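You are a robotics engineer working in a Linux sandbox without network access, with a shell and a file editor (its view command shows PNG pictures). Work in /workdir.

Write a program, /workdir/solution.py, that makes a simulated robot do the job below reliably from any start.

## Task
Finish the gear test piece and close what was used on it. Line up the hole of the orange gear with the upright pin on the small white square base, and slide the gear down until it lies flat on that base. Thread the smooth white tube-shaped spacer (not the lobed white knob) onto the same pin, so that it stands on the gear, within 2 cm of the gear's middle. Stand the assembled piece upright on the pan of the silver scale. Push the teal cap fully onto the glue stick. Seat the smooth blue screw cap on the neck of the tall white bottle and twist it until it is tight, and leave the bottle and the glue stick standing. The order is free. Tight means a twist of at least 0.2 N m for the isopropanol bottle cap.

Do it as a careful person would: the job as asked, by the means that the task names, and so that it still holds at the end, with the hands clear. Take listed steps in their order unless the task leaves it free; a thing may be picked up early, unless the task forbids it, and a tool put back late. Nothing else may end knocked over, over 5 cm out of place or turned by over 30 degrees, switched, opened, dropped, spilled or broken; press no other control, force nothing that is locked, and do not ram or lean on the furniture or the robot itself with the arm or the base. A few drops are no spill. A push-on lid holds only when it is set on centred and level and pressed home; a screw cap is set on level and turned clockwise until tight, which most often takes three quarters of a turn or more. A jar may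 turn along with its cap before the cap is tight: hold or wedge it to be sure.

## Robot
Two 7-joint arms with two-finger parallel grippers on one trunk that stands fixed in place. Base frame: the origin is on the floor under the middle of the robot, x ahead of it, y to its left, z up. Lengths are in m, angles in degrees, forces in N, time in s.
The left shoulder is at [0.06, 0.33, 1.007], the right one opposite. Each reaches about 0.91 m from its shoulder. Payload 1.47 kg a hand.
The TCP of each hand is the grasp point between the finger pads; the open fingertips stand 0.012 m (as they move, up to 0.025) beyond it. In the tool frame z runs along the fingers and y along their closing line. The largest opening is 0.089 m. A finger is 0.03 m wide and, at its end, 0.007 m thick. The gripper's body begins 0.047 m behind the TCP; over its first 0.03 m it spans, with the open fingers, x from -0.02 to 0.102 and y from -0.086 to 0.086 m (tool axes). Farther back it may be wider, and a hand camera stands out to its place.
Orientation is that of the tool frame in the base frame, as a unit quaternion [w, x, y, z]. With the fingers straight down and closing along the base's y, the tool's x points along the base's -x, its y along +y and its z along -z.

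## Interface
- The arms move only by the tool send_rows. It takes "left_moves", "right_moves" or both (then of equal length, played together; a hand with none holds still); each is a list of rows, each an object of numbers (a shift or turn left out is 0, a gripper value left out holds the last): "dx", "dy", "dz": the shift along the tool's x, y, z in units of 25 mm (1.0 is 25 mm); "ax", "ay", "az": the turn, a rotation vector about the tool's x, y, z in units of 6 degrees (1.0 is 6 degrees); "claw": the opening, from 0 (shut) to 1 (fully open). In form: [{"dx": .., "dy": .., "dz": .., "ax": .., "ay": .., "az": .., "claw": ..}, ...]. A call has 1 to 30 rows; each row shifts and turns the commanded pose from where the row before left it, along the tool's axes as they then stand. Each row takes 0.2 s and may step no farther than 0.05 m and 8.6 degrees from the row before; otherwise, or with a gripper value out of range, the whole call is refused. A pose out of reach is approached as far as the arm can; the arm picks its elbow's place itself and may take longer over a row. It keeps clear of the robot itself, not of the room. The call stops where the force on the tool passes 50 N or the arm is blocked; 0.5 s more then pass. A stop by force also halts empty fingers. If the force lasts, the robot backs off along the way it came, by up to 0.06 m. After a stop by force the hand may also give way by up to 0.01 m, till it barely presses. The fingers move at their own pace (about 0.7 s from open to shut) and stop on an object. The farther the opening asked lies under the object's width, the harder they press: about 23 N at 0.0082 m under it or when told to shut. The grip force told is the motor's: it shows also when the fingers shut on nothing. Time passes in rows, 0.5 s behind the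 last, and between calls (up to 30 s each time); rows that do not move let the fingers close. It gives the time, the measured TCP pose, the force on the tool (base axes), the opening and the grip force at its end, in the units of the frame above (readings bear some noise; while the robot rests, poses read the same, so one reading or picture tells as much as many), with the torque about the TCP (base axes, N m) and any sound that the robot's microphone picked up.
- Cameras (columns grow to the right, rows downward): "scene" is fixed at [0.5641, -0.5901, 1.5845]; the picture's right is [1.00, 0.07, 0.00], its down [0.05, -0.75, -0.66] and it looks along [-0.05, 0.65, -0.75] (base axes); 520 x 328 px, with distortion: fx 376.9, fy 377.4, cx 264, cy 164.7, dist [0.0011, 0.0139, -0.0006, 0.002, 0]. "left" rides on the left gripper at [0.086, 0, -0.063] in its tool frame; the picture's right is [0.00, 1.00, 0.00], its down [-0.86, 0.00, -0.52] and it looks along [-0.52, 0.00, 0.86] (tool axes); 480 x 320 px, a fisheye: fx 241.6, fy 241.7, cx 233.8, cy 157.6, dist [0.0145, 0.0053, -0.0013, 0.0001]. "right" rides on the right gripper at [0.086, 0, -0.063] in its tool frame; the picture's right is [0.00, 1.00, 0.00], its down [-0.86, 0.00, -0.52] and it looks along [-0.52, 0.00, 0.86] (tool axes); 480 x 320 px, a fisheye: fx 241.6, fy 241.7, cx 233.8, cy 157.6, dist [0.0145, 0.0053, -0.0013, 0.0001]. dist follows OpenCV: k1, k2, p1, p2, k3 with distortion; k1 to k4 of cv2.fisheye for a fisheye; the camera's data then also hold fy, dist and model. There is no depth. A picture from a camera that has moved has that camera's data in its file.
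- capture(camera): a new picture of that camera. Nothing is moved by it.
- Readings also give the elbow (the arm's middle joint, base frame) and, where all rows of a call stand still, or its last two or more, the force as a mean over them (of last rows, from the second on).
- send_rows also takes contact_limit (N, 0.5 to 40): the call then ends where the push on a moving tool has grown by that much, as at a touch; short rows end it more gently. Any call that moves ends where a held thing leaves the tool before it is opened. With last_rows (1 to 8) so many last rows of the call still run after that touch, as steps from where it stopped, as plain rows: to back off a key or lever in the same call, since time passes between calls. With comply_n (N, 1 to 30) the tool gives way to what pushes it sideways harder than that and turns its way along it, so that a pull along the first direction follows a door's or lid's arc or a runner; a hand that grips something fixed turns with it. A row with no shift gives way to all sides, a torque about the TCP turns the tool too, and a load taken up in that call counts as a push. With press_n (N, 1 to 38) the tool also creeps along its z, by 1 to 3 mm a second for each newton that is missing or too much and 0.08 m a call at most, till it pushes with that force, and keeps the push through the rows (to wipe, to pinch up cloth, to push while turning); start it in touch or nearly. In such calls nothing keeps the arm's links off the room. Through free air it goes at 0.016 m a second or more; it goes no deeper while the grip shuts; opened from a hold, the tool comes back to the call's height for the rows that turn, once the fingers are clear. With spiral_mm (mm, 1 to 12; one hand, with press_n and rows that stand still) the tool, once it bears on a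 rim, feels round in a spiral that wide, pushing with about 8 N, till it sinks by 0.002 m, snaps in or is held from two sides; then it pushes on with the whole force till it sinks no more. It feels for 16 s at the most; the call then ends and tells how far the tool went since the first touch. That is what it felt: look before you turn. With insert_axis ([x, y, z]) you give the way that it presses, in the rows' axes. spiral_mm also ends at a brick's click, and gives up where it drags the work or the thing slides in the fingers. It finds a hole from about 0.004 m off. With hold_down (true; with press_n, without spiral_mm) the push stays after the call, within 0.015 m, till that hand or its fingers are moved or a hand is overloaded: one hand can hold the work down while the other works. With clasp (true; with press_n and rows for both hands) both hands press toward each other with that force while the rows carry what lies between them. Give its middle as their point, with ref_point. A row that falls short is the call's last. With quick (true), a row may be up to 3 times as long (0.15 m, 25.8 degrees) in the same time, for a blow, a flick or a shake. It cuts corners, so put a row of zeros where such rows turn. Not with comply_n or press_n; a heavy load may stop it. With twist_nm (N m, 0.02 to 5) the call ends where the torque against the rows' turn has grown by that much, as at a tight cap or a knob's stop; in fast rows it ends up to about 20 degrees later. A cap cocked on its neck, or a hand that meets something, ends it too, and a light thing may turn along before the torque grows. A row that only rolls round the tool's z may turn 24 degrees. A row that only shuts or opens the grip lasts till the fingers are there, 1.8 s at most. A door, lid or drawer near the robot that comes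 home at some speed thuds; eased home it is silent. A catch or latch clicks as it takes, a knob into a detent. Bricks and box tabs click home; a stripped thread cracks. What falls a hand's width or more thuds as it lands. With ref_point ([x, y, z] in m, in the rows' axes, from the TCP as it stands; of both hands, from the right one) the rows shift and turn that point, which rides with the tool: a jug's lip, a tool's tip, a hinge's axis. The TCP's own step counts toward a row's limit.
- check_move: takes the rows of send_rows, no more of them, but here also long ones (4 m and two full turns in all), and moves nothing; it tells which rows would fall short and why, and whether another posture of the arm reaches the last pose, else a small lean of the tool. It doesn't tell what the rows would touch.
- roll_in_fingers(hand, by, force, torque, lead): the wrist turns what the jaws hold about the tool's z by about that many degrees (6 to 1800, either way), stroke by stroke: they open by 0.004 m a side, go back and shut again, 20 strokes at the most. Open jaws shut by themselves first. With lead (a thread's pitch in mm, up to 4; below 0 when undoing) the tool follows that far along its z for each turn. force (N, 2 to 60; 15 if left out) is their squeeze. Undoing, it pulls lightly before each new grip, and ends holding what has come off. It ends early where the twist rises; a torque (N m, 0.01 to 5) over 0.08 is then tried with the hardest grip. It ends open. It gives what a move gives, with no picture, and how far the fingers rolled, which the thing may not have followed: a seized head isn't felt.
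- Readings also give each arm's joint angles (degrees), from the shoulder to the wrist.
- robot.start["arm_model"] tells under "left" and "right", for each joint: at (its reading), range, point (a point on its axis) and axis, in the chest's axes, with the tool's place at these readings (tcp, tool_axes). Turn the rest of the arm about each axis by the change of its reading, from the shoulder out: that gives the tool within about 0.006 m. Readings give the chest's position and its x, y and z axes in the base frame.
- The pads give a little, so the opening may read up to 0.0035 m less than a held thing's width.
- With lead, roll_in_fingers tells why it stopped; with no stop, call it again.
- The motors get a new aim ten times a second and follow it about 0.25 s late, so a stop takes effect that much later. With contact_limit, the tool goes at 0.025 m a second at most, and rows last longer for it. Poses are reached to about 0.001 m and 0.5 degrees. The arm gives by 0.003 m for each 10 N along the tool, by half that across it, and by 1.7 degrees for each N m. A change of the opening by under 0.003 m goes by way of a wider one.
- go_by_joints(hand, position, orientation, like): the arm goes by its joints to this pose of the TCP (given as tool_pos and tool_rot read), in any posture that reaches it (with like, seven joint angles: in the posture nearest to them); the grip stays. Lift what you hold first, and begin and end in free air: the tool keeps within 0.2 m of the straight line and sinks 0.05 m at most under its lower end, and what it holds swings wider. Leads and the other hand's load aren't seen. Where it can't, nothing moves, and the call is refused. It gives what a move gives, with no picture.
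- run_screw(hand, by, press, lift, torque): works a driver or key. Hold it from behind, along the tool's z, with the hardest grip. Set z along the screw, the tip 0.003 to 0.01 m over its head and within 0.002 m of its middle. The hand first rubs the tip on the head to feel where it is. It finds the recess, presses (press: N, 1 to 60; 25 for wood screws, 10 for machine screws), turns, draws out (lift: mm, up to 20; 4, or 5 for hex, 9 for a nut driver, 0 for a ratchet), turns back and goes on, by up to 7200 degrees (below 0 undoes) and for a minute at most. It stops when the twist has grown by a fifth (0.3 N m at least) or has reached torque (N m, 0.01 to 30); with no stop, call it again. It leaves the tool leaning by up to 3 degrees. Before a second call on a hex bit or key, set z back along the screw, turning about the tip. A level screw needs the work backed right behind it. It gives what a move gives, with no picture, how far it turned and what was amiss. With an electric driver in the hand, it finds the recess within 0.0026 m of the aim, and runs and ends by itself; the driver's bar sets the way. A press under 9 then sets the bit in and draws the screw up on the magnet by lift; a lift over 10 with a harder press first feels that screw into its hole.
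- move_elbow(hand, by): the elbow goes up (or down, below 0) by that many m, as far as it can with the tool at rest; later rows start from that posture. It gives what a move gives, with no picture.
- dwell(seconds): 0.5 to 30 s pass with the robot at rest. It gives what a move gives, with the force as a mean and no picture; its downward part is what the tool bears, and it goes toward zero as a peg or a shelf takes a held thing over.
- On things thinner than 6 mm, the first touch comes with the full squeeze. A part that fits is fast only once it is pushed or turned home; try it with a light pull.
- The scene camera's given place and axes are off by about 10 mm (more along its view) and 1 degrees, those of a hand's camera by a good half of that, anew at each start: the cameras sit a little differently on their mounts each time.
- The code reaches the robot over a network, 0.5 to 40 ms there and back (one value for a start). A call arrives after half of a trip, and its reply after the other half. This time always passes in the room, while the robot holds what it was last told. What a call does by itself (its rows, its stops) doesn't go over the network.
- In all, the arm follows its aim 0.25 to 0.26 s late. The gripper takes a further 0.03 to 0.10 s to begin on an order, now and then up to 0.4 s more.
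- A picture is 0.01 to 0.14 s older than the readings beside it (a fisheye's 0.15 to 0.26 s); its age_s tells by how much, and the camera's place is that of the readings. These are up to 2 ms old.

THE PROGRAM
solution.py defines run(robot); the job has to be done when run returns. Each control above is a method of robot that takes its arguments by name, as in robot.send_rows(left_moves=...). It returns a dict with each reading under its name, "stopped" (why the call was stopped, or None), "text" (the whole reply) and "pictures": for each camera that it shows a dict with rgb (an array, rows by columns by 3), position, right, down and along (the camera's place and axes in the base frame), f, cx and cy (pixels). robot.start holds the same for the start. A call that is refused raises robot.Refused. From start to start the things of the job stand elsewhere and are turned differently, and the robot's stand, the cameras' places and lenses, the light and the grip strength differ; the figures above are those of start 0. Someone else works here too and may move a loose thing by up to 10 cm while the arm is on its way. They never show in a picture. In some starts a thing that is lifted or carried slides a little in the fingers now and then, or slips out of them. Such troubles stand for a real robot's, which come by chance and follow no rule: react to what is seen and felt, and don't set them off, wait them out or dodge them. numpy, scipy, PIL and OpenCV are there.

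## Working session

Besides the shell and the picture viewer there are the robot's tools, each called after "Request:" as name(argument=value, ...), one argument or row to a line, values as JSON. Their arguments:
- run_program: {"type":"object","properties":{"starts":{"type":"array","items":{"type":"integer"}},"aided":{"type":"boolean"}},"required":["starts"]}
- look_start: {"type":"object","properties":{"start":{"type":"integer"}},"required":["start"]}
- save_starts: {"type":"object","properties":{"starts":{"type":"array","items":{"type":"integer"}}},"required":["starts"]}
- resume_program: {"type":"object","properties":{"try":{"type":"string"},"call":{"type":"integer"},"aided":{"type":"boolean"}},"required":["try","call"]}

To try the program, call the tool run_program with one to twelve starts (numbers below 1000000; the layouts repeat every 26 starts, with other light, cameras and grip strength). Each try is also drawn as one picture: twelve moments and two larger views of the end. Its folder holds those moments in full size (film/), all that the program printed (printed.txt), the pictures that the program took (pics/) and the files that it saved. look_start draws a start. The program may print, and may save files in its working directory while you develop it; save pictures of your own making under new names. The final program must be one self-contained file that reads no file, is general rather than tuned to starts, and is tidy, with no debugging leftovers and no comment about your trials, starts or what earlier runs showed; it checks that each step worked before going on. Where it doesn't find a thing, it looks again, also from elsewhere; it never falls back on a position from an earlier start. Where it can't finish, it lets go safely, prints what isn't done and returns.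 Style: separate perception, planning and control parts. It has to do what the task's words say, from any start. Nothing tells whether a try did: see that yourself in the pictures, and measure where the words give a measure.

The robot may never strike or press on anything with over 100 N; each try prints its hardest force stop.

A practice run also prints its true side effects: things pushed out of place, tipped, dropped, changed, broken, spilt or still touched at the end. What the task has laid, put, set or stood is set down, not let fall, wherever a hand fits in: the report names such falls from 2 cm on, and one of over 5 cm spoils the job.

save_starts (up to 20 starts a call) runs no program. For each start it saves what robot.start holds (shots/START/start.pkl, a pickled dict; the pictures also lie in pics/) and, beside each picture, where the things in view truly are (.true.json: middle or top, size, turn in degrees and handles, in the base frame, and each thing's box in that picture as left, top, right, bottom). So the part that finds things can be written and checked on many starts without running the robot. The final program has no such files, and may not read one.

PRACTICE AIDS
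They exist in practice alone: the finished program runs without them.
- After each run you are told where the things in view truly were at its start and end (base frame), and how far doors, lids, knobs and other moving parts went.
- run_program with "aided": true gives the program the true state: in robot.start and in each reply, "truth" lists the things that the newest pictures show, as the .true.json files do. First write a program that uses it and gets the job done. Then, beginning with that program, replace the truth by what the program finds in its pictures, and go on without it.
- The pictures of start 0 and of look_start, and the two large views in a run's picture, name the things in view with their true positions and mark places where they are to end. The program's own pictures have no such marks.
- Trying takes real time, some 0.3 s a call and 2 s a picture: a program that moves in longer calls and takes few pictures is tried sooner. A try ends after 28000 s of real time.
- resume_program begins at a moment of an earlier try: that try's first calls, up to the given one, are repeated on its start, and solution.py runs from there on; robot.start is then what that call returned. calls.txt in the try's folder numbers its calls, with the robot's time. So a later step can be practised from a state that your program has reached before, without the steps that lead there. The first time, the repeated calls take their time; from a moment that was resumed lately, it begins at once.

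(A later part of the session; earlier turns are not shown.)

```bash
cd /workdir && cat src/p1_see.py
```

```text
# --------------------------------------------------------------------------------------
# Perception: camera calibration, a search by colour, and outlines fitted to edges
# --------------------------------------------------------------------------------------

CAMERA_IN_TOOL = np.array([0.0862, 0.0, -0.063])
CAMERA_AXES = Rotation.from_euler("YZ", [-31.14, 90.0], degrees=True).as_matrix()
WORK_AREA = ((0.2, 1.0), (-0.6, 0.75))
WITHIN_REACH = ((0.24, 0.74), (-0.55, 0.65))
MAP_CELL, TEXTURE_CELL = 0.0025, 0.00125
GOOD_FIT = 0.5

# Mixes of red, green and blue that are high on things of these colours.
LIGHT, DARK = (0.1, 0.3, 0.6), (-0.4, -0.3, -0.3)
ORANGE, BLUE, TEAL = (0.9, 0.4, -0.8), (-0.8, 0.0, 0.8), (-0.9, 0.9, 0.0)


def camera_axes(picture):
    return Rotation.from_matrix(np.array([picture[key] for key in ("right", "down", "along")]).T
                                ).as_matrix()


def tool_frame_of(picture):
    """The TCP and the tool's axes that go with a hand camera's picture."""
    axes = camera_axes(picture) @ CAMERA_AXES.T
    return np.array(picture["position"]) - axes @ CAMERA_IN_TOOL, axes


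def ramp(values, start, end):
    return np.clip((values - start) / (end - start), 0.0, 1.0)


def level_grid(cell, height, area=WORK_AREA):
    x, y = np.meshgrid(*(np.arange(low, high, cell) for low, high in area), indexing="ij")
    return np.stack([x, y, np.full_like(x, height)], -1).astype(np.float32)


def read(image, pixels, interpolation=cv2.INTER_LINEAR):
    """An image's values at a table of pixel positions; zero outside the image."""
    return cv2.remap(image, pixels.astype(np.float32), None, interpolation)


class View:
    """A hand camera's picture with the camera's corrected pose."""

    def __init__(self, hand, picture, opening):
        self.hand, self.picture = hand, picture
        self.tool_point, self.tool_axes = tool_frame_of(picture)
        self.given_point, self.given_axes = np.array(picture["position"]), camera_axes(picture)
        self.point, self.axes = self.given_point, self.given_axes
        self.colour = cv2.GaussianBlur(picture["rgb"].astype(np.float32), (0, 0), 0.6)
        self.wood = np.zeros(3)
        self.opening = opening

    def correct(self, mount):
        """Apply the shift and turn by which the camera really sits on its mount."""
        self.point = self.given_point + self.given_axes @ mount[:3]
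        self.axes = self.given_axes @ Rotation.from_rotvec(mount[3:]).as_matrix()

    def project(self, points):
        local = (points - self.point) @ self.axes
        aside = np.hypot(local[..., 0], local[..., 1])
        angle = np.minimum(np.arctan2(aside, local[..., 2]), 1.6)
        lens = self.picture
        stretch = angle * np.polyval([*lens["dist"][3::-1], 1.0], angle ** 2) / (aside + 1e-9)
        return local[..., :2] * stretch[..., None] * [lens["f"], lens["fy"]] + [lens["cx"], lens["cy"]]

    def without(self, mask, solids):
        """The mask with the pictures of these convex solids cut out."""
        mask = mask.copy()
        for corners in solids:
            hull = cv2.convexHull(np.round(self.project(corners)).astype(np.int32))
            cv2.fillConvexPoly(mask, hull, 0)
            cv2.polylines(mask, [hull], True, 0, 4)
        return mask

    @cached_property
    def open_pixels(self):
        """1 where the picture shows the room, 0 at its border and on the hand itself."""
        rows, columns = np.indices(self.colour.shape[:2])
        lens, jaw = self.picture, self.opening / 2
        mask = np.hypot(columns - lens["cx"], rows - lens["cy"]) < 255
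        mask &= (rows > 3) & (rows < 0.92 * len(rows)) & (columns > 3) & (columns < columns.max() - 3)
        boxes = [((-0.016, 0.016), (jaw, jaw + 0.013), (-0.03, fingertip_length(self.opening))),
                 ((-0.018, 0.018), (jaw, jaw + 0.045), (-0.06, -0.035))]
        solids = [self.tool_point + np.array(list(product(*box))) * [1, side, 1] @ self.tool_axes.T
                  for box in boxes for side in (1, -1)]
        return self.without(mask.astype(np.uint8), solids)

    @cached_property
    def tones(self):
        """Blueness, greenness and brightness, on a log scale that takes out the shading."""
        red, green, blue = np.moveaxis(np.log(self.colour + 4.0), -1, 0)
        return np.stack([blue - red, green - (red + blue) / 2, (red + green + blue) / 3], -1)

    @cached_property
    def classes(self):
        """How well each pixel fits each colour, judged against the bench's wood."""
        blue, green, bright = np.moveaxis(self.tones - self.wood, -1, 0)
        grey = ramp(blue, 0.35, 0.6) * ramp(blue, 1.2, 1.0) * ramp(np.abs(green), 0.2, 0.1)
        wood = ramp(blue, -0.4, -0.28) * ramp(blue, 0.5, 0.35) * ramp(np.abs(green), 0.14, 0.08)
        warmth = self.colour @ ORANGE
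        classes = {
            "wood": wood,
            "orange": ramp(warmth / np.median(warmth[wood >= 0.5 * wood.max()]).clip(20), 1.0, 1.7),
            "dark": ramp(bright, 0.1, -0.4),
            "grey": grey * ramp(bright, -0.9, -0.5),
            "white": grey * ramp(bright, -0.1, 0.3),
            "blue": ramp(blue, 1.0, 1.4) * ramp(green, 0.2, 0.1),
            "teal": ramp(blue, 0.7, 1.1) * ramp(green, 0.14, 0.25)}
        return {name: image.astype(np.float32) for name, image in classes.items()}

    def steepness(self, points):
        """The cosine of the angle from the vertical under which the points are seen."""
        return unit(self.point - points)[..., 2]


def bench_texture(view, grid):
    """The view laid flat on the bench and evened out, and where it can be trusted."""
    pixels = view.project(grid)
    flat = read(np.ascontiguousarray(view.tones[..., 2]), pixels, cv2.INTER_CUBIC)
    fine = cv2.GaussianBlur(flat, (0, 0), 1.2) - cv2.GaussianBlur(flat, (0, 0), 6)
    fine /= np.sqrt(cv2.GaussianBlur(fine * fine, (0, 0), 10)) + 0.004
    usable = read(view.open_pixels, pixels, cv2.INTER_NEAREST) * (view.steepness(grid) > 0.62)
    return np.clip(128 + 45 * fine, 0, 255).astype(np.uint8), cv2.erode(usable, np.ones((25, 25)))


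def matched_rays(views, height, levels):
    """Pairs of rays, in camera axes, that show the same patch in two views of one camera."""
    grid = level_grid(TEXTURE_CELL, height)
    textures = [bench_texture(view, grid) for view in views]
    corners = [cv2.goodFeaturesToTrack(image, 500, 0.03, 12, mask=usable, blockSize=15)
               for image, usable in textures]
    matches = []
    for a, b in combinations(range(len(views)), 2):
        if views[a].hand != views[b].hand or corners[a] is None:
            continue
        here = corners[a][read(textures[b][1], corners[a], cv2.INTER_NEAREST)[:, 0] > 0]
        if len(here) < 5:
            continue
        there, found, misfit = cv2.calcOpticalFlowPyrLK(
            textures[a][0], textures[b][0], here, None, winSize=(23, 23), maxLevel=levels)
        good = (found[:, 0] > 0) & (misfit[:, 0] < 20)
        spots = [grid[0, 0] + TEXTURE_CELL * cells[good, 0, ::-1] @ np.eye(2, 3) for cells in (here, there)]
        matches.append([(view, unit(spot - view.point) @ view.axes)
                        for view, spot in zip((views[a], views[b]), spots)])
    return matches


def calibrate(views):
    """Find each camera's mount and the bench's height, so that all views agree on the bench.

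    A patch above the bench is displaced only along its parallax, so the two directions are
    judged apart and such a patch still counts across it.
    """
    def apply(values):
        mounts = dict(zip(HANDS, values[1:].reshape(2, 6)))
        for view in views:
            view.correct(mounts[view.hand])
        return mounts

    def misfits(values, matches, tolerance):
        apply(values)
        gaps = []
        for pair in matches:
            slopes = [(rays := local @ view.axes.T) / rays[:, 2:] for view, local in pair]
            hits = [view.point + slope * (values[0] - view.point[2])
                    for (view, _), slope in zip(pair, slopes)]
            gap, parallax = hits[0] - hits[1], unit(slopes[0] - slopes[1])
            gaps += [np.sum(gap * parallax, -1), np.cross(gap, parallax)[:, 2]]
        gaps = np.concatenate(gaps) / tolerance
        return np.concatenate([np.sign(gaps) * np.sqrt(np.log1p(gaps ** 2)),
                               values[1:] / np.tile(np.repeat([0.005, 0.01], 3), 2)])

    values = np.concatenate([[NOMINAL_BENCH_HEIGHT], np.zeros(12)])
    for levels, tolerances in ((2, (0.004, 0.001)), (1, (0.001, 0.0003))):
        matches = matched_rays(views, values[0], levels)
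        for tolerance in tolerances:
            values = least_squares(misfits, values, args=(matches, tolerance), x_scale=0.001,
                                   max_nfev=15).x
        apply(values)
    return values[0], apply(values)


def colour_map(views, colour, grid):
    """How much each cell of a level grid looks like the colour, over all views that show it."""
    total, weight = 0.0, 1e-3
    for view in views:
        pixels = view.project(grid)
        shown = read(view.open_pixels, pixels, cv2.INTER_NEAREST) * view.steepness(grid) ** 4
        total, weight = total + shown * read(view.classes[colour], pixels), weight + shown
    return (total / weight).astype(np.float32)


class Bench:
    """The bench top: its outline and where clutter lies on it."""

    def __init__(self, height, views, places):
        self.grid = level_grid(MAP_CELL, height)
        wood = (cv2.blur(colour_map(views, "wood", self.grid), (3, 3)) > 0.4).astype(np.uint8)
        patches, count = ndimage.label(cv2.morphologyEx(wood, cv2.MORPH_OPEN, np.ones((7, 7))))
        largest = patches == 1 + np.argmax(np.bincount(patches.ravel())[1:])
        top = cv2.fillConvexPoly(np.zeros_like(wood), cv2.convexHull(cv2.findNonZero(largest.astype(np.uint8))), 1)
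        clutter = cv2.erode(top, np.ones((9, 9))) > wood
        for name, place in places.items():
            if name != "scale":
                margin = 0.006 + 0.3 * SHAPES[name].height
                clutter &= level_distance(self.grid, place.foot) > SHAPES[name].radius + margin
        clutter = cv2.morphologyEx(clutter.astype(np.uint8), cv2.MORPH_OPEN, np.ones((4, 4)))
        self.from_edge = ndimage.distance_transform_edt(top) * MAP_CELL
        self.from_clutter = ndimage.distance_transform_edt(clutter == 0) * MAP_CELL

    def cell(self, points):
        cells = np.round((points - self.grid[0, 0])[..., :2] / MAP_CELL).astype(int)
        return tuple(np.moveaxis(np.clip(cells, 0, np.array(self.from_edge.shape) - 1), -1, 0))

    def clutter_distance(self, points):
        return self.from_clutter[self.cell(points)]

    def is_under(self, point):
        return self.from_edge[self.cell(point)] > 0.01

    def spots(self, margin):
        """Points of the top that lie at least this far from its edge."""
        return self.grid[::4, ::4][self.from_edge[::4, ::4] > margin].astype(float)


@dataclass(frozen=True)
class Edge:
    """A closed anticlockwise outline; the mix of red, green and blue is higher inside it."""
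    points: np.ndarray
    mix: tuple
    near_side_only: bool = False


@dataclass(frozen=True)
class Look:
    """A thing's looks: rings (colour, height, inner radius, outer radius, weight) and edges."""
    rings: tuple
    edges: tuple
    period: float = 0.0


def rim(radius, height, mix, near_side_only=False, count=40):
    return Edge(circle(radius, count) + UP * height, mix, near_side_only)


def rounded_rectangle(sides, corner, height, mix):
    half = np.array([*sides, 0.0]) / 2
    turns = [[1, 1, 0], [-1, 1, 0], [-1, -1, 0], [1, -1, 0], [1, 1, 0]] * half
    lines = []
    for start, end in zip(turns, turns[1:]):
        cut = corner * unit(end - start)
        lines.append(np.linspace(start + cut, end - cut, 20))
    return Edge(np.concatenate(lines) + UP * height, mix)


def teeth(root, tip, count, height, mix):
    angles = np.arange(8 * count) * 360.0 / (8 * count)
    radii = np.interp(np.cos(np.radians(count * angles)), (-0.5, 0.65), (root, tip))
    return Edge(radii[:, None] * heading(angles) + UP * height, mix)


LOOKS = {
    "gear": Look((("orange", 0.016, 0.007, 0.021, 0.7), ("orange", 0.016, 0.031, 0.038, -0.7),
                  ("dark", 0.016, 0.0, 0.002, 0.6), ("dark", 0.016, 0.008, 0.020, -1.0)),
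                 (teeth(0.0232, 0.027, 18, 0.016, ORANGE), rim(0.0047, 0.016, DARK)), 20.0),
    "spacer": Look((("white", 0.025, 0.007, 0.014, 1.0), ("white", 0.025, 0.019, 0.025, -0.7),
                    ("white", 0.025, 0.0, 0.003, -0.4)),
                   (rim(0.015, 0.025, LIGHT), rim(0.0058, 0.025, DARK))),
    "axle": Look((("white", 0.007, 0.0, 0.030, 1.0), ("white", 0.007, 0.044, 0.052, -1.0)),
                 (rounded_rectangle((BASE_SIDE, BASE_SIDE), 0.003, BASE_HEIGHT, LIGHT),), 90.0),
    "glue cap": Look((("teal", 0.028, 0.0, 0.011, 1.0), ("teal", 0.028, 0.018, 0.024, -1.0)),
                     (rim(0.0122, 0.028, TEAL), rim(0.0121, 0.0, TEAL, True))),
    "glue stick": Look((("white", 0.087, 0.0, 0.008, 0.6), ("white", 0.068, 0.0, 0.011, 0.5),
                        ("white", 0.087, 0.018, 0.026, -0.7)),
                       (rim(0.0082, 0.087, LIGHT), rim(0.0124, 0.068, LIGHT, True),
                        rim(0.0124, 0.0, DARK, True, 20))),
    "bottle cap": Look((("blue", 0.016, 0.0, 0.015, 1.0), ("blue", 0.016, 0.021, 0.028, -1.0)),
                       (rim(0.0166, 0.016, BLUE), rim(0.0165, 0.0, BLUE, True))),
    "bottle": Look((("grey", 0.14, 0.0, 0.030, 0.6), ("wood", 0.0, 0.045, 0.06, 0.3),
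                    ("wood", 0.0, 0.0, 0.03, -0.5), ("blue", 0.166, 0.014, 0.019, 1.5)),
                   (rim(0.0128, 0.183, DARK), rim(0.017, 0.165, BLUE, True, 60))),
    "scale": Look((("grey", 0.018, 0.0, 0.085, 1.0), ("wood", 0.018, 0.13, 0.15, 0.7)),
                  (rounded_rectangle(SCALE_SIDES, 0.025, 0.018, (-0.8, 0.0, 1.0)),), 180.0),
}


def colour_candidates(name, views, floor, area, count=4):
    """The best (score, foot) pairs for a thing that stands at this height within the area."""
    border = max(ring[3] for ring in LOOKS[name].rings)
    area = [(low - border, high + border) for low, high in area]
    maps, score = {}, 0.0
    for colour, height, inner, outer, weight in LOOKS[name].rings:
        if (colour, height) not in maps:
            maps[colour, height] = colour_map(views, colour, level_grid(MAP_CELL, floor + height, area))
        reach = int(outer / MAP_CELL) + 1
        radii = MAP_CELL * np.hypot(*np.mgrid[-reach:reach + 1, -reach:reach + 1])
        kernel = ((radii >= inner) & (radii <= outer)).astype(np.float32)
        score = score + weight * cv2.filter2D(maps[colour, height], -1, kernel / kernel.sum())
    inside = (slice(int(border / MAP_CELL), -int(border / MAP_CELL)),) * 2
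    score, feet = score[inside], level_grid(MAP_CELL, floor, area)[inside].astype(float)
    peaks = score == ndimage.maximum_filter(score, 9)
    return [(score[peaks][k], feet[peaks][k]) for k in np.argsort(-score[peaks])[:count]]


class OutlineFit:
    """Fits a thing's edges to views, first by a grid search and then to a fraction of a pixel."""

    def __init__(self, name, views, covers=()):
        edges, self.period = LOOKS[name].edges, LOOKS[name].period
        self.views = [(view, view.without(view.open_pixels, covers)) for view in views]
        self.points = np.concatenate([edge.points for edge in edges])
        self.tangents = np.concatenate([outline_tangents(edge.points) for edge in edges])
        self.owners = np.repeat(np.eye(len(edges)), [len(edge.points) for edge in edges], axis=0)
        self.mixes = self.owners @ [edge.mix for edge in edges]
        self.near_only = self.owners @ [edge.near_side_only for edge in edges] > 0

    def samples(self, foot, yaw):
        """For each view: which edge points it shows, their places and outward picture normals."""
        turn = yaw_turn(yaw)
        points, tangents = foot + self.points @ turn.T, self.tangents @ turn.T
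        for view, mask in self.views:
            pixels = view.project(points)
            along = unit(view.project(points + 1e-4 * tangents) - pixels)
            facing = np.sum(np.cross(tangents, UP) * (view.point - points), -1) > 0.004
            shown = (read(mask, pixels[None], cv2.INTER_NEAREST)[0] > 0) & (facing | ~self.near_only)
            shown &= view.steepness(points) > 0.45
            if shown.any():
                yield view, shown, points[shown], along[shown, ::-1] * [-1, 1]

    @staticmethod
    def contrast(view, pixels, normals, mixes, span):
        """The fall of the colour mix across the edge, and the brightness there."""
        inner, outer = (read(view.colour, pixels + side * span * normals) for side in (-1, 1))
        return np.sum((inner - outer) * mixes, -1), 30.0 + np.mean(inner + outer, -1) / 2

    def coarse(self, foot, shifts):
        """The (foot, yaw), over these shifts and all yaws, at which the edges stand out most."""
        best = (-np.inf, foot, 0.0)
        step = np.degrees(0.0016 / np.linalg.norm(self.points[:, :2], axis=-1).max()) + 0.5
        for yaw in np.arange(0.0, max(self.period, step), step):
            total, count = np.zeros(len(shifts)), 1
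            for view, shown, points, normals in self.samples(foot, yaw):
                pixels = view.project(points + shifts[:, None])
                fall, level = self.contrast(view, pixels, normals, self.mixes[shown], 1.3)
                total, count = total + np.tanh(6 * fall / level).sum(1), count + len(points)
            if total.max() / count > best[0]:
                best = (total.max() / count, foot + shifts[total.argmax()], yaw)
        return best[1:]

    def edge_offsets(self, view, pixels, normals, mixes):
        """How far outward, in pixels, each point's edge lies, and how clear it is (0 to 1)."""
        steps = np.arange(-2.5, 2.51, 0.25)
        fall, level = self.contrast(view, pixels + steps[:, None, None] * normals, normals, mixes, 0.8)
        peak = fall.argmax(0)
        top = np.maximum(fall - 0.7 * fall.max(0), 0.0) * (np.abs(steps[:, None] - steps[peak]) < 1.3)
        clear = ramp(fall.max(0) / level.mean(0), 0.025, 0.09) * (peak > 0) * (peak < len(steps) - 1)
        return steps @ top / (top.sum(0) + 1e-9), clear

    def fine(self, foot, yaw, free_height=False):
        """The fitted place and the share of the outline that was found there.

        Blur makes an edge look a little wider or narrower than it is, so each edge may swell,
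        unless the height is wanted: that shows only in the edges' size.
        """
        stiffness = np.diag([0.3, 0.3, 0.01 if free_height else 1e6, 0.01 if self.period else 1e6]
                            + [1e6 if free_height else 6.0] * self.owners.shape[1])
        swells, quality = np.zeros(self.owners.shape[1]), 0.0
        for tolerance in (1.5, 1.0, 0.7, 0.5, 0.5):
            found = []
            for view, shown, points, normals in self.samples(foot, yaw):
                pixels = view.project(points)
                nudges = [*(0.001 * np.eye(3)), np.radians(1.0) * np.cross(UP, points - foot)]
                slopes = [np.sum((view.project(points + nudge) - pixels) * normals, -1) for nudge in nudges]
                found.append((np.column_stack([*slopes, self.owners[shown]]),
                              *self.edge_offsets(view, pixels, normals, self.mixes[shown])))
            if sum(len(rows) for rows, _, _ in found) < 0.25 * len(self.points):
                return Place(foot, yaw), 0.0
            rows, offsets, clears = map(np.concatenate, zip(*found))
            weights = clears / (1 + ((offsets - rows[:, 4:] @ swells) / tolerance) ** 2)
            step = np.linalg.solve((rows.T * weights) @ rows + stiffness, (rows.T * weights) @ offsets)
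            foot, yaw, swells = foot + 0.001 * step[:3], yaw + step[3], step[4:]
            quality = np.mean(clears * (np.abs(offsets - rows @ step) < 1.0))
        return Place(foot, yaw), quality


def outline_tangents(points):
    """Unit tangents of a closed outline, each from the nearer neighbours only."""
    ahead = np.roll(points, -1, 0) - points
    links = unit(ahead) * (np.linalg.norm(ahead, axis=-1, keepdims=True)
                           < 1.3 * np.median(np.linalg.norm(ahead, axis=-1)) + 0.001)
    return unit(links + np.roll(links, 1, 0))


def shift_grid(reach, step, *directions):
    ticks = np.arange(-reach, reach + step / 2, step)
    return np.array(list(product(ticks, repeat=len(directions)))) @ np.array(directions)


def solid(name, foot):
    """Points whose hull is the thing, taken as an upright cylinder."""
    ring = foot + circle(SHAPES[name].radius, 16)
    return np.vstack([ring, ring + UP * SHAPES[name].height])


def measure(name, foot, views, reach, covers=()):
    """The place, within reach of this foot, that best fits the edges, and the fit's quality."""
    fit = OutlineFit(name, views, covers)
    return fit.fine(*fit.coarse(foot, shift_grid(reach, max(0.001, reach / 8), *np.eye(3)[:2])))


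def locate(name, foot, views, covers=()):
    """The thing's exact place if it stands about where it is thought to, else None."""
    place, quality = measure(name, foot, views, 0.008, covers)
    return place if quality > GOOD_FIT else None


def measure_load(load, view):
    """The load as it sits in the fingers now; it may have slid since it was taken."""
    fit = OutlineFit(load.name, [view])
    expected = view.tool_point + view.tool_axes @ load.foot
    sight = unit(expected + UP * SHAPES[load.name].height / 2 - view.point)
    shifts = shift_grid(0.008, 0.0005, np.cross(sight, view.tool_axes[:, 1]))
    shifts = (shifts[:, None] + shift_grid(0.006, 0.002, sight)).reshape(-1, 3)
    place, quality = fit.fine(*fit.coarse(expected, shifts), free_height=True)
    if quality < 0.35:
        return load
    rise = place.foot[2] - expected[2]
    if abs(rise) < 0.001:
        place, _ = fit.fine(place.foot - sight * rise / sight[2], place.yaw)
    return replace(load, foot=(place.foot - view.tool_point) @ view.tool_axes)


class Cameras:
    """What has been learnt of the hand cameras; it turns their pictures into views."""

    def __init__(self):
        self.mounts = {hand: np.zeros(6) for hand in HANDS}
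        self.woods = {hand: np.zeros(3) for hand in HANDS}

    def view(self, hand, picture, opening):
        view = View(hand, picture, opening)
        view.correct(self.mounts[hand])
        view.wood = self.woods[hand]
        return view

    def calibrate(self, views):
        """Learn the mounts and the wood's colour from views of the bench; returns its height."""
        height, self.mounts = calibrate(views)
        for hand in HANDS:
            own = [view for view in views if view.hand == hand]
            tones = np.concatenate([view.tones[view.open_pixels > 0] for view in own])
            self.woods[hand] = np.median(tones[(tones[:, 0] < -0.45) & (tones[:, 2] > 3.5)], axis=0)
            for view in own:
                view.wood = self.woods[hand]
        return height


class Scene:
    """Where the things stand, which of them sit on each other, and which are in a hand."""

    def __init__(self, height):
        self.height = height
        self.bench = None
        self.places = {}
        self.carried = set()

    def top(self, name):
        return self.places[name].foot[2] + SHAPES[name].height

    def beside(self, name, points):
        """How far the points lie outside the thing's footprint."""
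        place = self.places[name]
        if name != "scale":
            return level_distance(points, place.foot) - SHAPES[name].radius
        local = (points - place.foot) @ yaw_turn(place.yaw)
        return np.max(np.abs(local[..., :2]) - np.array(SCALE_SIDES) / 2, axis=-1)

    def ground(self, point):
        """The point of the bench, or of the scale's pan, that lies under this one."""
        on_pan = "scale" in self.places and self.beside("scale", point) < 0
        return np.array([*point[:2], self.top("scale") if on_pan else self.height])

    def seat(self, part):
        carrier, height = SEATS[part]
        return self.places[carrier].foot + UP * height

    def seated(self, part):
        return (part in SEATS and part in self.places and SEATS[part][0] in self.places
                and np.linalg.norm(self.places[part].foot - self.seat(part)) < 0.005)

    def pile(self, name):
        """The thing with all that it sits on or carries, from the bottom up."""
        bottom = SEATS[name][0] if self.seated(name) else name
        return [bottom] + [part for part in SEATS if SEATS[part][0] == bottom and self.seated(part)]

    def move(self, name, place):
        """Note a thing's new place; its pile goes with it."""
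        shift = place.foot - self.places[name].foot
        for other in self.pile(name):
            self.places[other] = replace(self.places[other], foot=self.places[other].foot + shift)
        self.places[name] = place

    def covers(self, name):
        """Solids that hide some of the thing from above."""
        pile = self.pile(name)
        return [solid(part, self.places[part].foot) for part in pile[pile.index(name) + 1:]]

    def find(self, name, views, area):
        """The thing's likeliest place in the area, loose or seated, or None."""
        grounds = [self.height] + [self.height + SHAPES["scale"].height] * (name != "scale")
        lifts = [0.0, SEATS[name][1]] if name in SEATS else [0.0]
        best = (0.0, None)
        for ground, lift in product(grounds, lifts):
            for score, foot in colour_candidates(name, views, ground + lift, area):
                if name != "scale" and abs(self.ground(foot)[2] - ground) > 0.001:
                    continue
                if ground == self.height and name != "scale" and self.bench:
                    score *= 1.0 if self.bench.clutter_distance(foot) > 0 else 0.4
                if score > max(best[0], 0.2):
                    place, quality = measure(name, foot, views, 0.015 if name == "scale" else 0.005)
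                    if quality > GOOD_FIT and min(score, 1.0) * quality > best[0]:
                        best = (min(score, 1.0) * quality, place)
                if best[0] > 0.7:
                    return best[1]
        return best[1]

    def recognise(self, name, views, area=WITHIN_REACH):
        """Find the thing anew, and what sat on it, from the top down; False if one is missing."""
        pile, found = self.pile(name), {}
        for sought in reversed(pile[pile.index(name):]):
            found[sought] = place = self.find(sought, views, WORK_AREA if name == "scale" else area)
            if place is None:
                return False
            ground = self.ground(place.foot)
            if sought in SEATS and place.foot[2] > ground[2] + 0.003:
                carrier = SEATS[sought][0]
                found.update({part: Place(ground + UP * height) for part, (under, height) in SEATS.items()
                              if under == carrier and height < SEATS[sought][1]})
                covers = [solid(part, place.foot) for part, place in found.items()]
                found[carrier] = Place(ground, measure(carrier, ground, views, 0.002, covers)[0].yaw)
                break
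        self.places.update(found)
        return True
```

```bash
cd /workdir && cat src/p2_plan.py src/p3_ctrl.py
```

```text
# --------------------------------------------------------------------------------------
# Planning: reach, clearance, grasps, routes and free spots
# --------------------------------------------------------------------------------------

SHOULDERS = {"left": np.array([0.06, 0.33, 1.007]), "right": np.array([0.06, -0.33, 1.007])}
ARM_LENGTH, WRIST_LENGTH, WRIST_OFFSET = 0.649, 0.247, 0.076
SPIN_RANGE = (35.0, 325.0)
FINGER_PLAY = 0.018
LOOK_BACK, LOOK_ABOVE, CARRY_ABOVE = 0.04, 0.035, 0.015
ELBOW_ROOM = {"bottle": 0.15, "glue stick": 0.10}
CLUTTER_HEIGHT = 0.038
SAFE_CLEARANCE, AMPLE_CLEARANCE = 0.006, 0.03
HOLD_HEIGHT, HOLD_TILT, HOLD_SHORT, HOLD_RUN_IN = 0.105, -65.0, 0.008, 0.07


def wide_opening(name):
    return min(SHAPES[name].grip_width + FINGER_PLAY, FULL_OPENING)


def box_points(*spans):
    ticks = [np.linspace(low, high, int(abs(high - low) / 0.02) + 2) for low, high in spans]
    return np.array(list(product(*ticks)))


@lru_cache
def hand_points(opening):
    """Points in the tool frame that fill the hand, its camera and the wrist."""
    jaw, tip, knuckle = opening / 2, fingertip_length(opening), 0.053 + 0.37 * opening
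    finger = np.vstack([box_points((-0.016, 0.016), (jaw, jaw + 0.007), (tip - 0.012, tip)),
                        box_points((-0.016, 0.016), (jaw, jaw + 0.014), (-0.03, tip - 0.012)),
                        box_points((-0.018, 0.018), (jaw, knuckle), (-0.065, -0.038))])
    rings = [radius * heading(np.arange(0, 360, 15.0)) - UP * back
             for radius, back in ((0.052, 0.165), (0.06, 0.19), (0.11, 0.21))]
    return np.vstack([finger, finger * [1, -1, 1], *rings,
                      box_points((-0.022, 0.028), (-0.053, 0.053), (-0.07, -0.047)),
                      box_points((-0.036, 0.036), (-0.05, 0.05), (-0.15, -0.09)),
                      box_points((-0.057, -0.04), (-0.017, 0.017), (-0.12, -0.075)),
                      box_points((0.045, 0.11), (-0.015, 0.015), (-0.11, -0.05))])


def azimuth(hand, point):
    away = point - SHOULDERS[hand]
    return np.degrees(np.arctan2(away[1], away[0]))


def spin(hand, pose):
    """The wrist's turn: 180 with the camera on the side away from the shoulder."""
    return (pose.yaw - azimuth(hand, pose.point)) % 360


def unwound(hand, pose):
    """The same pose with the yaw counted so that no turn crosses the wrist's stop."""
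    return replace(pose, yaw=azimuth(hand, pose.point) + spin(hand, pose))


def spare_reach(hand, pose):
    """How much farther the arm could stretch, or fold, at this pose."""
    along = pose.axes[:, 2]
    inward = SHOULDERS[hand] - (pose.point - WRIST_LENGTH * along)
    stretch = np.linalg.norm(inward - WRIST_OFFSET * unit(inward - (inward @ along) * along))
    return min(ARM_LENGTH - stretch, stretch - 0.13)


def reaches(hand, pose, spare=0.008):
    return SPIN_RANGE[0] <= spin(hand, pose) <= SPIN_RANGE[1] and spare_reach(hand, pose) > spare


def parking_pose(hand):
    side = 1 if hand == "left" else -1
    return Pose(SHOULDERS[hand] + [0.25, side * 0.22, 0.10], 180.0)


def survey_poses(hand, ahead):
    """Views all over the hand's half of the bench, turned and tilted for the calibration."""
    side = 1 if hand == "left" else -1
    tour = ((0.44, 0.18, 1.07, 40, 0), (0.46, 0.36, 1.03, 90, 0), (0.50, 0.16, 1.03, 120, 10),
            (0.40, 0.20, 1.07, 170, 15), (0.52, 0.15, 1.05, 175, 30), (0.44, 0.38, 1.05, 200, 20),
            (0.45, 0.22, 1.03, 265, 0))
    return [Pose(np.array([x + ahead, side * y, z]), side * yaw, tilt) for x, y, z, yaw, tilt in tour]


def grasp_pose(name, foot, yaw, tilt=0.0):
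    """The pose at which the shut fingers hold the thing, clear of what it stands on."""
    shape, lean = SHAPES[name], np.sin(np.radians(tilt))
    tip = foot + UP * (shape.grip_above + 0.016 * abs(lean)) - 0.02 * lean * heading(yaw)
    pose = Pose(tip, yaw, tilt)
    return pose.shifted(-fingertip_length(shape.grip_width) * pose.axes[:, 2])


def look_pose(pose, top, below):
    """A pose over and behind this one that clears a top by what hangs below the TCP."""
    return pose.at_height(top + LOOK_ABOVE + below).shifted(LOOK_BACK * heading(pose.yaw))


def search_poses(hand, point):
    """Poses that look from three sides at the bench under this point, as near as is in reach."""
    inward = unit((SHOULDERS[hand] - point) * [1, 1, 0])
    for turn in (180.0, 100.0, 260.0):
        yaw = azimuth(hand, point) + turn
        pose = Pose(point - 0.05 * heading(yaw), yaw)
        nearer = (pose.shifted(shift * inward) for shift in np.arange(0.0, 0.5, 0.02))
        yield next((pose for pose in nearer if reaches(hand, pose, 0.02)), parking_pose(hand))


def nearest_first(point):
    return sorted(HANDS, key=lambda hand: level_distance(point, SHOULDERS[hand]))


class Planner:
    """Chooses poses and routes from what is known of the scene."""

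    def __init__(self, scene):
        self.scene, self.places = scene, scene.places

    def room(self, points, ignore=()):
        """Each point's distance from the things; nearness to clutter only counts as a drawback."""
        scene = self.scene
        over_clutter = points[..., 2] - scene.height - CLUTTER_HEIGHT
        room = np.maximum(scene.bench.clutter_distance(points), over_clutter).clip(SAFE_CLEARANCE)
        for name in self.places.keys() - scene.carried - set(ignore):
            gap = np.maximum(scene.beside(name, points), points[..., 2] - scene.top(name))
            room = np.minimum(room, gap)
        return room

    def clearance(self, poses, opening, load=None, ignore=()):
        points = hand_points(round(opening, 3))
        if load:
            points = np.vstack([points, load.points])
        cloud = np.concatenate([pose.point + points @ pose.axes.T for pose in poses])
        return min(self.room(cloud, ignore).min(), AMPLE_CLEARANCE)

    def lifted_clear(self, pose, load):
        """The pose, raised as far as it takes to keep well away from everything."""
        higher = [pose.shifted(UP * rise) for rise in np.arange(0.0, 0.16, 0.02)]
        return max(higher, key=lambda pose: self.clearance([pose], FULL_OPENING, load))

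    def best(self, hand, options, name, ignore, wanted_spin=180.0):
        """Of (work pose, look pose) pairs, the one in reach with the most room, or None."""
        rated = []
        for work, look in options:
            above = work.at_height(look.point[2])
            if not all(reaches(hand, pose) for pose in (work, above, look)):
                continue
            poses = (work, work.towards(above, 0.5), above, look)
            room = self.clearance(poses, wide_opening(name), ignore=ignore)
            if room >= SAFE_CLEARANCE:
                rated.append((room - 4e-5 * abs(spin(hand, work) - wanted_spin), work, look))
        return max(rated, key=lambda option: option[0])[1:] if rated else None

    def underneath(self, foot):
        return ["scale"] if self.scene.ground(foot)[2] > self.scene.height else []

    def grasp(self, hand, name, tilt=0.0, wanted_spin=180.0):
        """The best (grasp pose, look pose) for picking the thing up, or None."""
        place, pile = self.places[name], self.scene.pile(name)
        yaws = place.yaw + np.arange(0, 360, 90.0 if name == "axle" else 10.0)
        top, below = max(map(self.scene.top, pile)), fingertip_length(wide_opening(name))
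        grasps = [grasp_pose(name, place.foot, yaw, tilt) for yaw in yaws]
        options = [(grasp, look_pose(grasp, top, below)) for grasp in grasps]
        return self.best(hand, options, name, pile + self.underneath(place.foot), wanted_spin)

    def delivery(self, hand, load, foot, top, ignore=()):
        """The best (pose, look pose) for bringing the load's foot to this point, or None."""
        poses = [load.pose_for(foot, yaw) for yaw in np.arange(0, 360, 10.0)]
        options = [(pose, look_pose(pose, top, load.below)) for pose in poses]
        return self.best(hand, options, load.name,
                         [*ignore, *self.scene.pile(load.name), *self.underneath(foot)])

    def seating(self, hand, load):
        scene, carrier = self.scene, SEATS[load.name][0]
        return self.delivery(hand, load, scene.seat(load.name), scene.top(carrier), scene.pile(carrier))

    def weighing(self, hand, load):
        """The piece goes to the pan's middle in one low, straight move."""
        pan = self.scene.ground(self.places["scale"].foot)
        plan = self.delivery(hand, load, pan, pan[2])
        return plan and (plan[0], plan[0].shifted(UP * CARRY_ABOVE))

    def one_handed(self, name, deliver, tilts):
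        """A (hand, tilt) with which one hand can both pick the thing and deliver it."""
        place = self.places[name]
        for tilt, hand in product(tilts, nearest_first(place.foot)):
            plan = self.grasp(hand, name, tilt)
            if plan and deliver(hand, Load.taken(name, place, plan[0])):
                return hand, tilt
        return None

    def holds(self, hand):
        """Side grasps on the bottle's body as (pose, run-in pose), the roomiest first."""
        foot, rated = self.places["bottle"].foot, []
        for swing in (30, 45, 60, 75, 90, -30, -45, -60, -75, -90):
            yaw = azimuth(hand, foot) + swing
            hold = Pose(foot + UP * HOLD_HEIGHT - HOLD_SHORT * heading(yaw), yaw, HOLD_TILT)
            run_in = hold.shifted(-HOLD_RUN_IN * heading(yaw))
            room = self.clearance((hold, run_in), FULL_OPENING, ignore=self.scene.pile("bottle"))
            behind = hold.point - 0.3 * heading(yaw)
            crowding = max(0.0, 0.4 - level_distance(behind, SHOULDERS[other_hand(hand)]))
            if spare_reach(hand, hold) > 0.004 and room >= SAFE_CLEARANCE:
                rated.append((room - 2e-4 * abs(abs(swing) - 45) - 0.2 * crowding, hold, run_in))
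        return [option[1:] for option in sorted(rated, key=lambda option: -option[0])]

    def free_spot(self, name, near, hands):
        """The roomy spot on the bench nearest to a point that these hands reach with ease."""
        shape, own = SHAPES[name], self.scene.pile(name)
        spots = self.scene.bench.spots(shape.radius + 0.03)
        spots = spots[self.room(spots, own) > shape.radius + 0.025]
        spots = spots[self.room(spots + UP * 0.07, own + ["scale"]) >= AMPLE_CLEARANCE]
        for other in self.places.keys() - {"scale", *own}:
            apart = max(ELBOW_ROOM.get(name, 0.0), ELBOW_ROOM.get(other, 0.0))
            spots = spots[level_distance(spots, self.places[other].foot) > apart]
        for spot in spots[np.argsort(level_distance(spots, near))]:
            over = Pose(spot + UP * (shape.height + 0.05), 0.0)
            if all(spare_reach(hand, over) > 0.035 for hand in hands):
                return spot
        raise Trouble(f"there is no room for the {name}")

    def route(self, hand, start, goal, opening, load, level):
        """Waypoints from start to goal: up, across as near the wanted level as is clear, down."""
        start, goal = unwound(hand, start), unwound(hand, goal)
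        aside = np.cross(UP, unit((goal.point - start.point) * [1, 1, 0]))
        options = product((0.0, 0.02, 0.04, 0.07, 0.10, 0.14, 0.18, 0.22, 0.26, -0.04, -0.08, -0.14),
                          (0.0, 0.06, -0.06, 0.12, -0.12, 0.2, -0.2))
        best = (-np.inf, [goal])
        for rise, detour in sorted(options, key=lambda option: 3 * abs(option[0]) + abs(option[1])):
            first = start.at_height(max(level + rise, start.point[2]))
            last = goal.at_height(max(level + rise, goal.point[2]))
            via = first.towards(last, 0.5).shifted(detour * aside)
            if min(spare_reach(hand, pose) for pose in (first, via, last)) < 0.002:
                continue
            if detour and not self.scene.bench.is_under(via.point):
                continue
            count = int(max(np.linalg.norm(first.point - via.point) / 0.015,
                            abs(via.yaw - first.yaw) / 8)) + 2
            poses = [a.towards(b, share) for a, b in ((first, via), (via, last))
                     for share in np.linspace(0, 1, count)]
            room = self.clearance(poses, opening, load)
            if room > best[0]:
                best = (room, [first, via, last, goal])
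            if room >= 0.012:
                break
        return best[1]


# --------------------------------------------------------------------------------------
# Control: rows for the arms, gentle contact, the fingers and the cameras
# --------------------------------------------------------------------------------------

ROW_SHIFT, ROW_TURN, ROWS_PER_CALL = 0.025, 6.0, 29
STILL = {"dx": 0.0}
TOUCH = 4.0


class Arms:
    """Moves the hands through poses and reads them back."""

    def __init__(self, robot):
        self.robot = robot
        self.readings = robot.start
        self.corrections = {}
        for hand in HANDS:
            self.align(hand, robot.start["pictures"][hand])

    def call(self, control, **arguments):
        try:
            reply = getattr(self.robot, control)(**arguments)
        except self.robot.Refused as refusal:
            raise Trouble(f"{control} was refused: {refusal}") from refusal
        if "left_tool_pos" in reply:
            self.readings = reply
        return reply

    def read_frame(self, hand):
        turn = Rotation.from_quat(np.roll(self.readings[f"{hand}_tool_rot"], -1))
        return np.array(self.readings[f"{hand}_tool_pos"]), turn.as_matrix()

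    def align(self, hand, picture):
        """Count the tool's pose from now on in the frame in which the pictures are placed."""
        point, axes = self.read_frame(hand)
        seen_point, seen_axes = tool_frame_of(picture)
        self.corrections[hand] = (seen_point - point, seen_axes @ axes.T)

    def frame(self, hand):
        (point, axes), (shift, turn) = self.read_frame(hand), self.corrections[hand]
        return point + shift, turn @ axes

    def pose(self, hand):
        point, axes = self.frame(hand)
        yaw, tilt = np.degrees(np.arctan2([-axes[0, 1], axes[2, 0]], [axes[1, 1], -axes[2, 2]]))
        return unwound(hand, Pose(point, yaw, tilt))

    def opening(self, hand):
        return self.readings[f"{hand}_width"]

    def picture(self, hand):
        self.call("dwell", seconds=0.5)
        picture = self.call("capture", camera=hand)["pictures"][hand]
        self.align(hand, picture)
        return picture

    def rows(self, hand, waypoints, step=0.035):
        point, axes = self.frame(hand)
        start, rows = self.pose(hand), []
        for goal in (unwound(hand, waypoint) for waypoint in waypoints):
            turn = np.hypot(goal.yaw - start.yaw, goal.tilt - start.tilt)
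            count = int(max(np.linalg.norm(goal.point - start.point) / step, turn / 7.5)) + 1
            for pose in (start.towards(goal, (k + 1) / count) for k in range(count)):
                shift = (pose.point - point) @ axes / ROW_SHIFT
                roll = Rotation.from_matrix(axes.T @ pose.axes).as_rotvec(degrees=True) / ROW_TURN
                rows.append(dict(zip(("dx", "dy", "dz", "ax", "ay", "az"),
                                     map(float, (*shift, *roll)))))
                point, axes = pose.point, pose.axes
            start = goal
        return rows

    def play(self, rows_by_hand, **options):
        """Send the rows of one or both hands; returns why they were stopped, or None."""
        count = max(map(len, rows_by_hand.values()))
        for first in range(0, count, ROWS_PER_CALL):
            size = min(ROWS_PER_CALL, count - first) + 1
            moves = {f"{hand}_moves": (rows[first:first + size - 1] + [STILL] * size)[:size]
                     for hand, rows in rows_by_hand.items()}
            stopped = self.call("send_rows", **moves, **options)["stopped"]
            if stopped:
                return stopped
        return None

    def move(self, routes, step=0.035):
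        """Take each hand along its waypoints through free air."""
        stopped = self.play({hand: self.rows(hand, route, step) for hand, route in routes.items()})
        if stopped:
            raise Trouble(f"the move was stopped: {stopped}")
        for hand, route in routes.items():
            if np.linalg.norm(self.pose(hand).point - route[-1].point) > 0.01:
                raise Trouble(f"the {hand} hand fell short of its aim")

    def can_follow(self, hand, route):
        rows = self.rows(hand, route, step=0.2)
        merged = self.call("check_move", **{f"{hand}_moves": rows[:30]})
        return len(rows) <= 30 and not any("fall short" in key for key in merged)

    def settle(self, hand, pose):
        """Work off the last millimetre that a move leaves."""
        for _ in range(5):
            error = pose.point - self.pose(hand).point
            if np.linalg.norm(error[:2]) < 0.0004 and abs(error[2]) < 0.0007:
                return
            self.move({hand: [pose.shifted(-0.2 * error)]})

    def feel_towards(self, hand, pose):
        """Go slowly until the pose or a touch; returns whether it touched."""
        return bool(self.play({hand: self.rows(hand, [pose], 0.003)}, contact_limit=TOUCH))

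    def height_over(self, hand, pose):
        return self.pose(hand).point[2] - pose.point[2]

    def press(self, hand, force, **options):
        """Push along the fingers for a moment; returns the sounds that were heard."""
        self.play({hand: [STILL] * 10}, press_n=force, **options)
        return str(self.readings.get("heard", ""))

    def set_opening(self, hand, opening):
        self.call("send_rows", **{f"{hand}_moves": [{"claw": float(opening / FULL_OPENING)}]})

    def holds(self, hand, width):
        return abs(self.opening(hand) - width) < 0.004 and self.readings[f"{hand}_finger_force"] > 5

    def twist(self, hand):
        """The torque about the vertical between the hand and what it holds."""
        samples = [self.call("dwell", seconds=0.5)[f"{hand}_wrist_torque"][2] for _ in range(4)]
        return abs(np.mean(samples))
```

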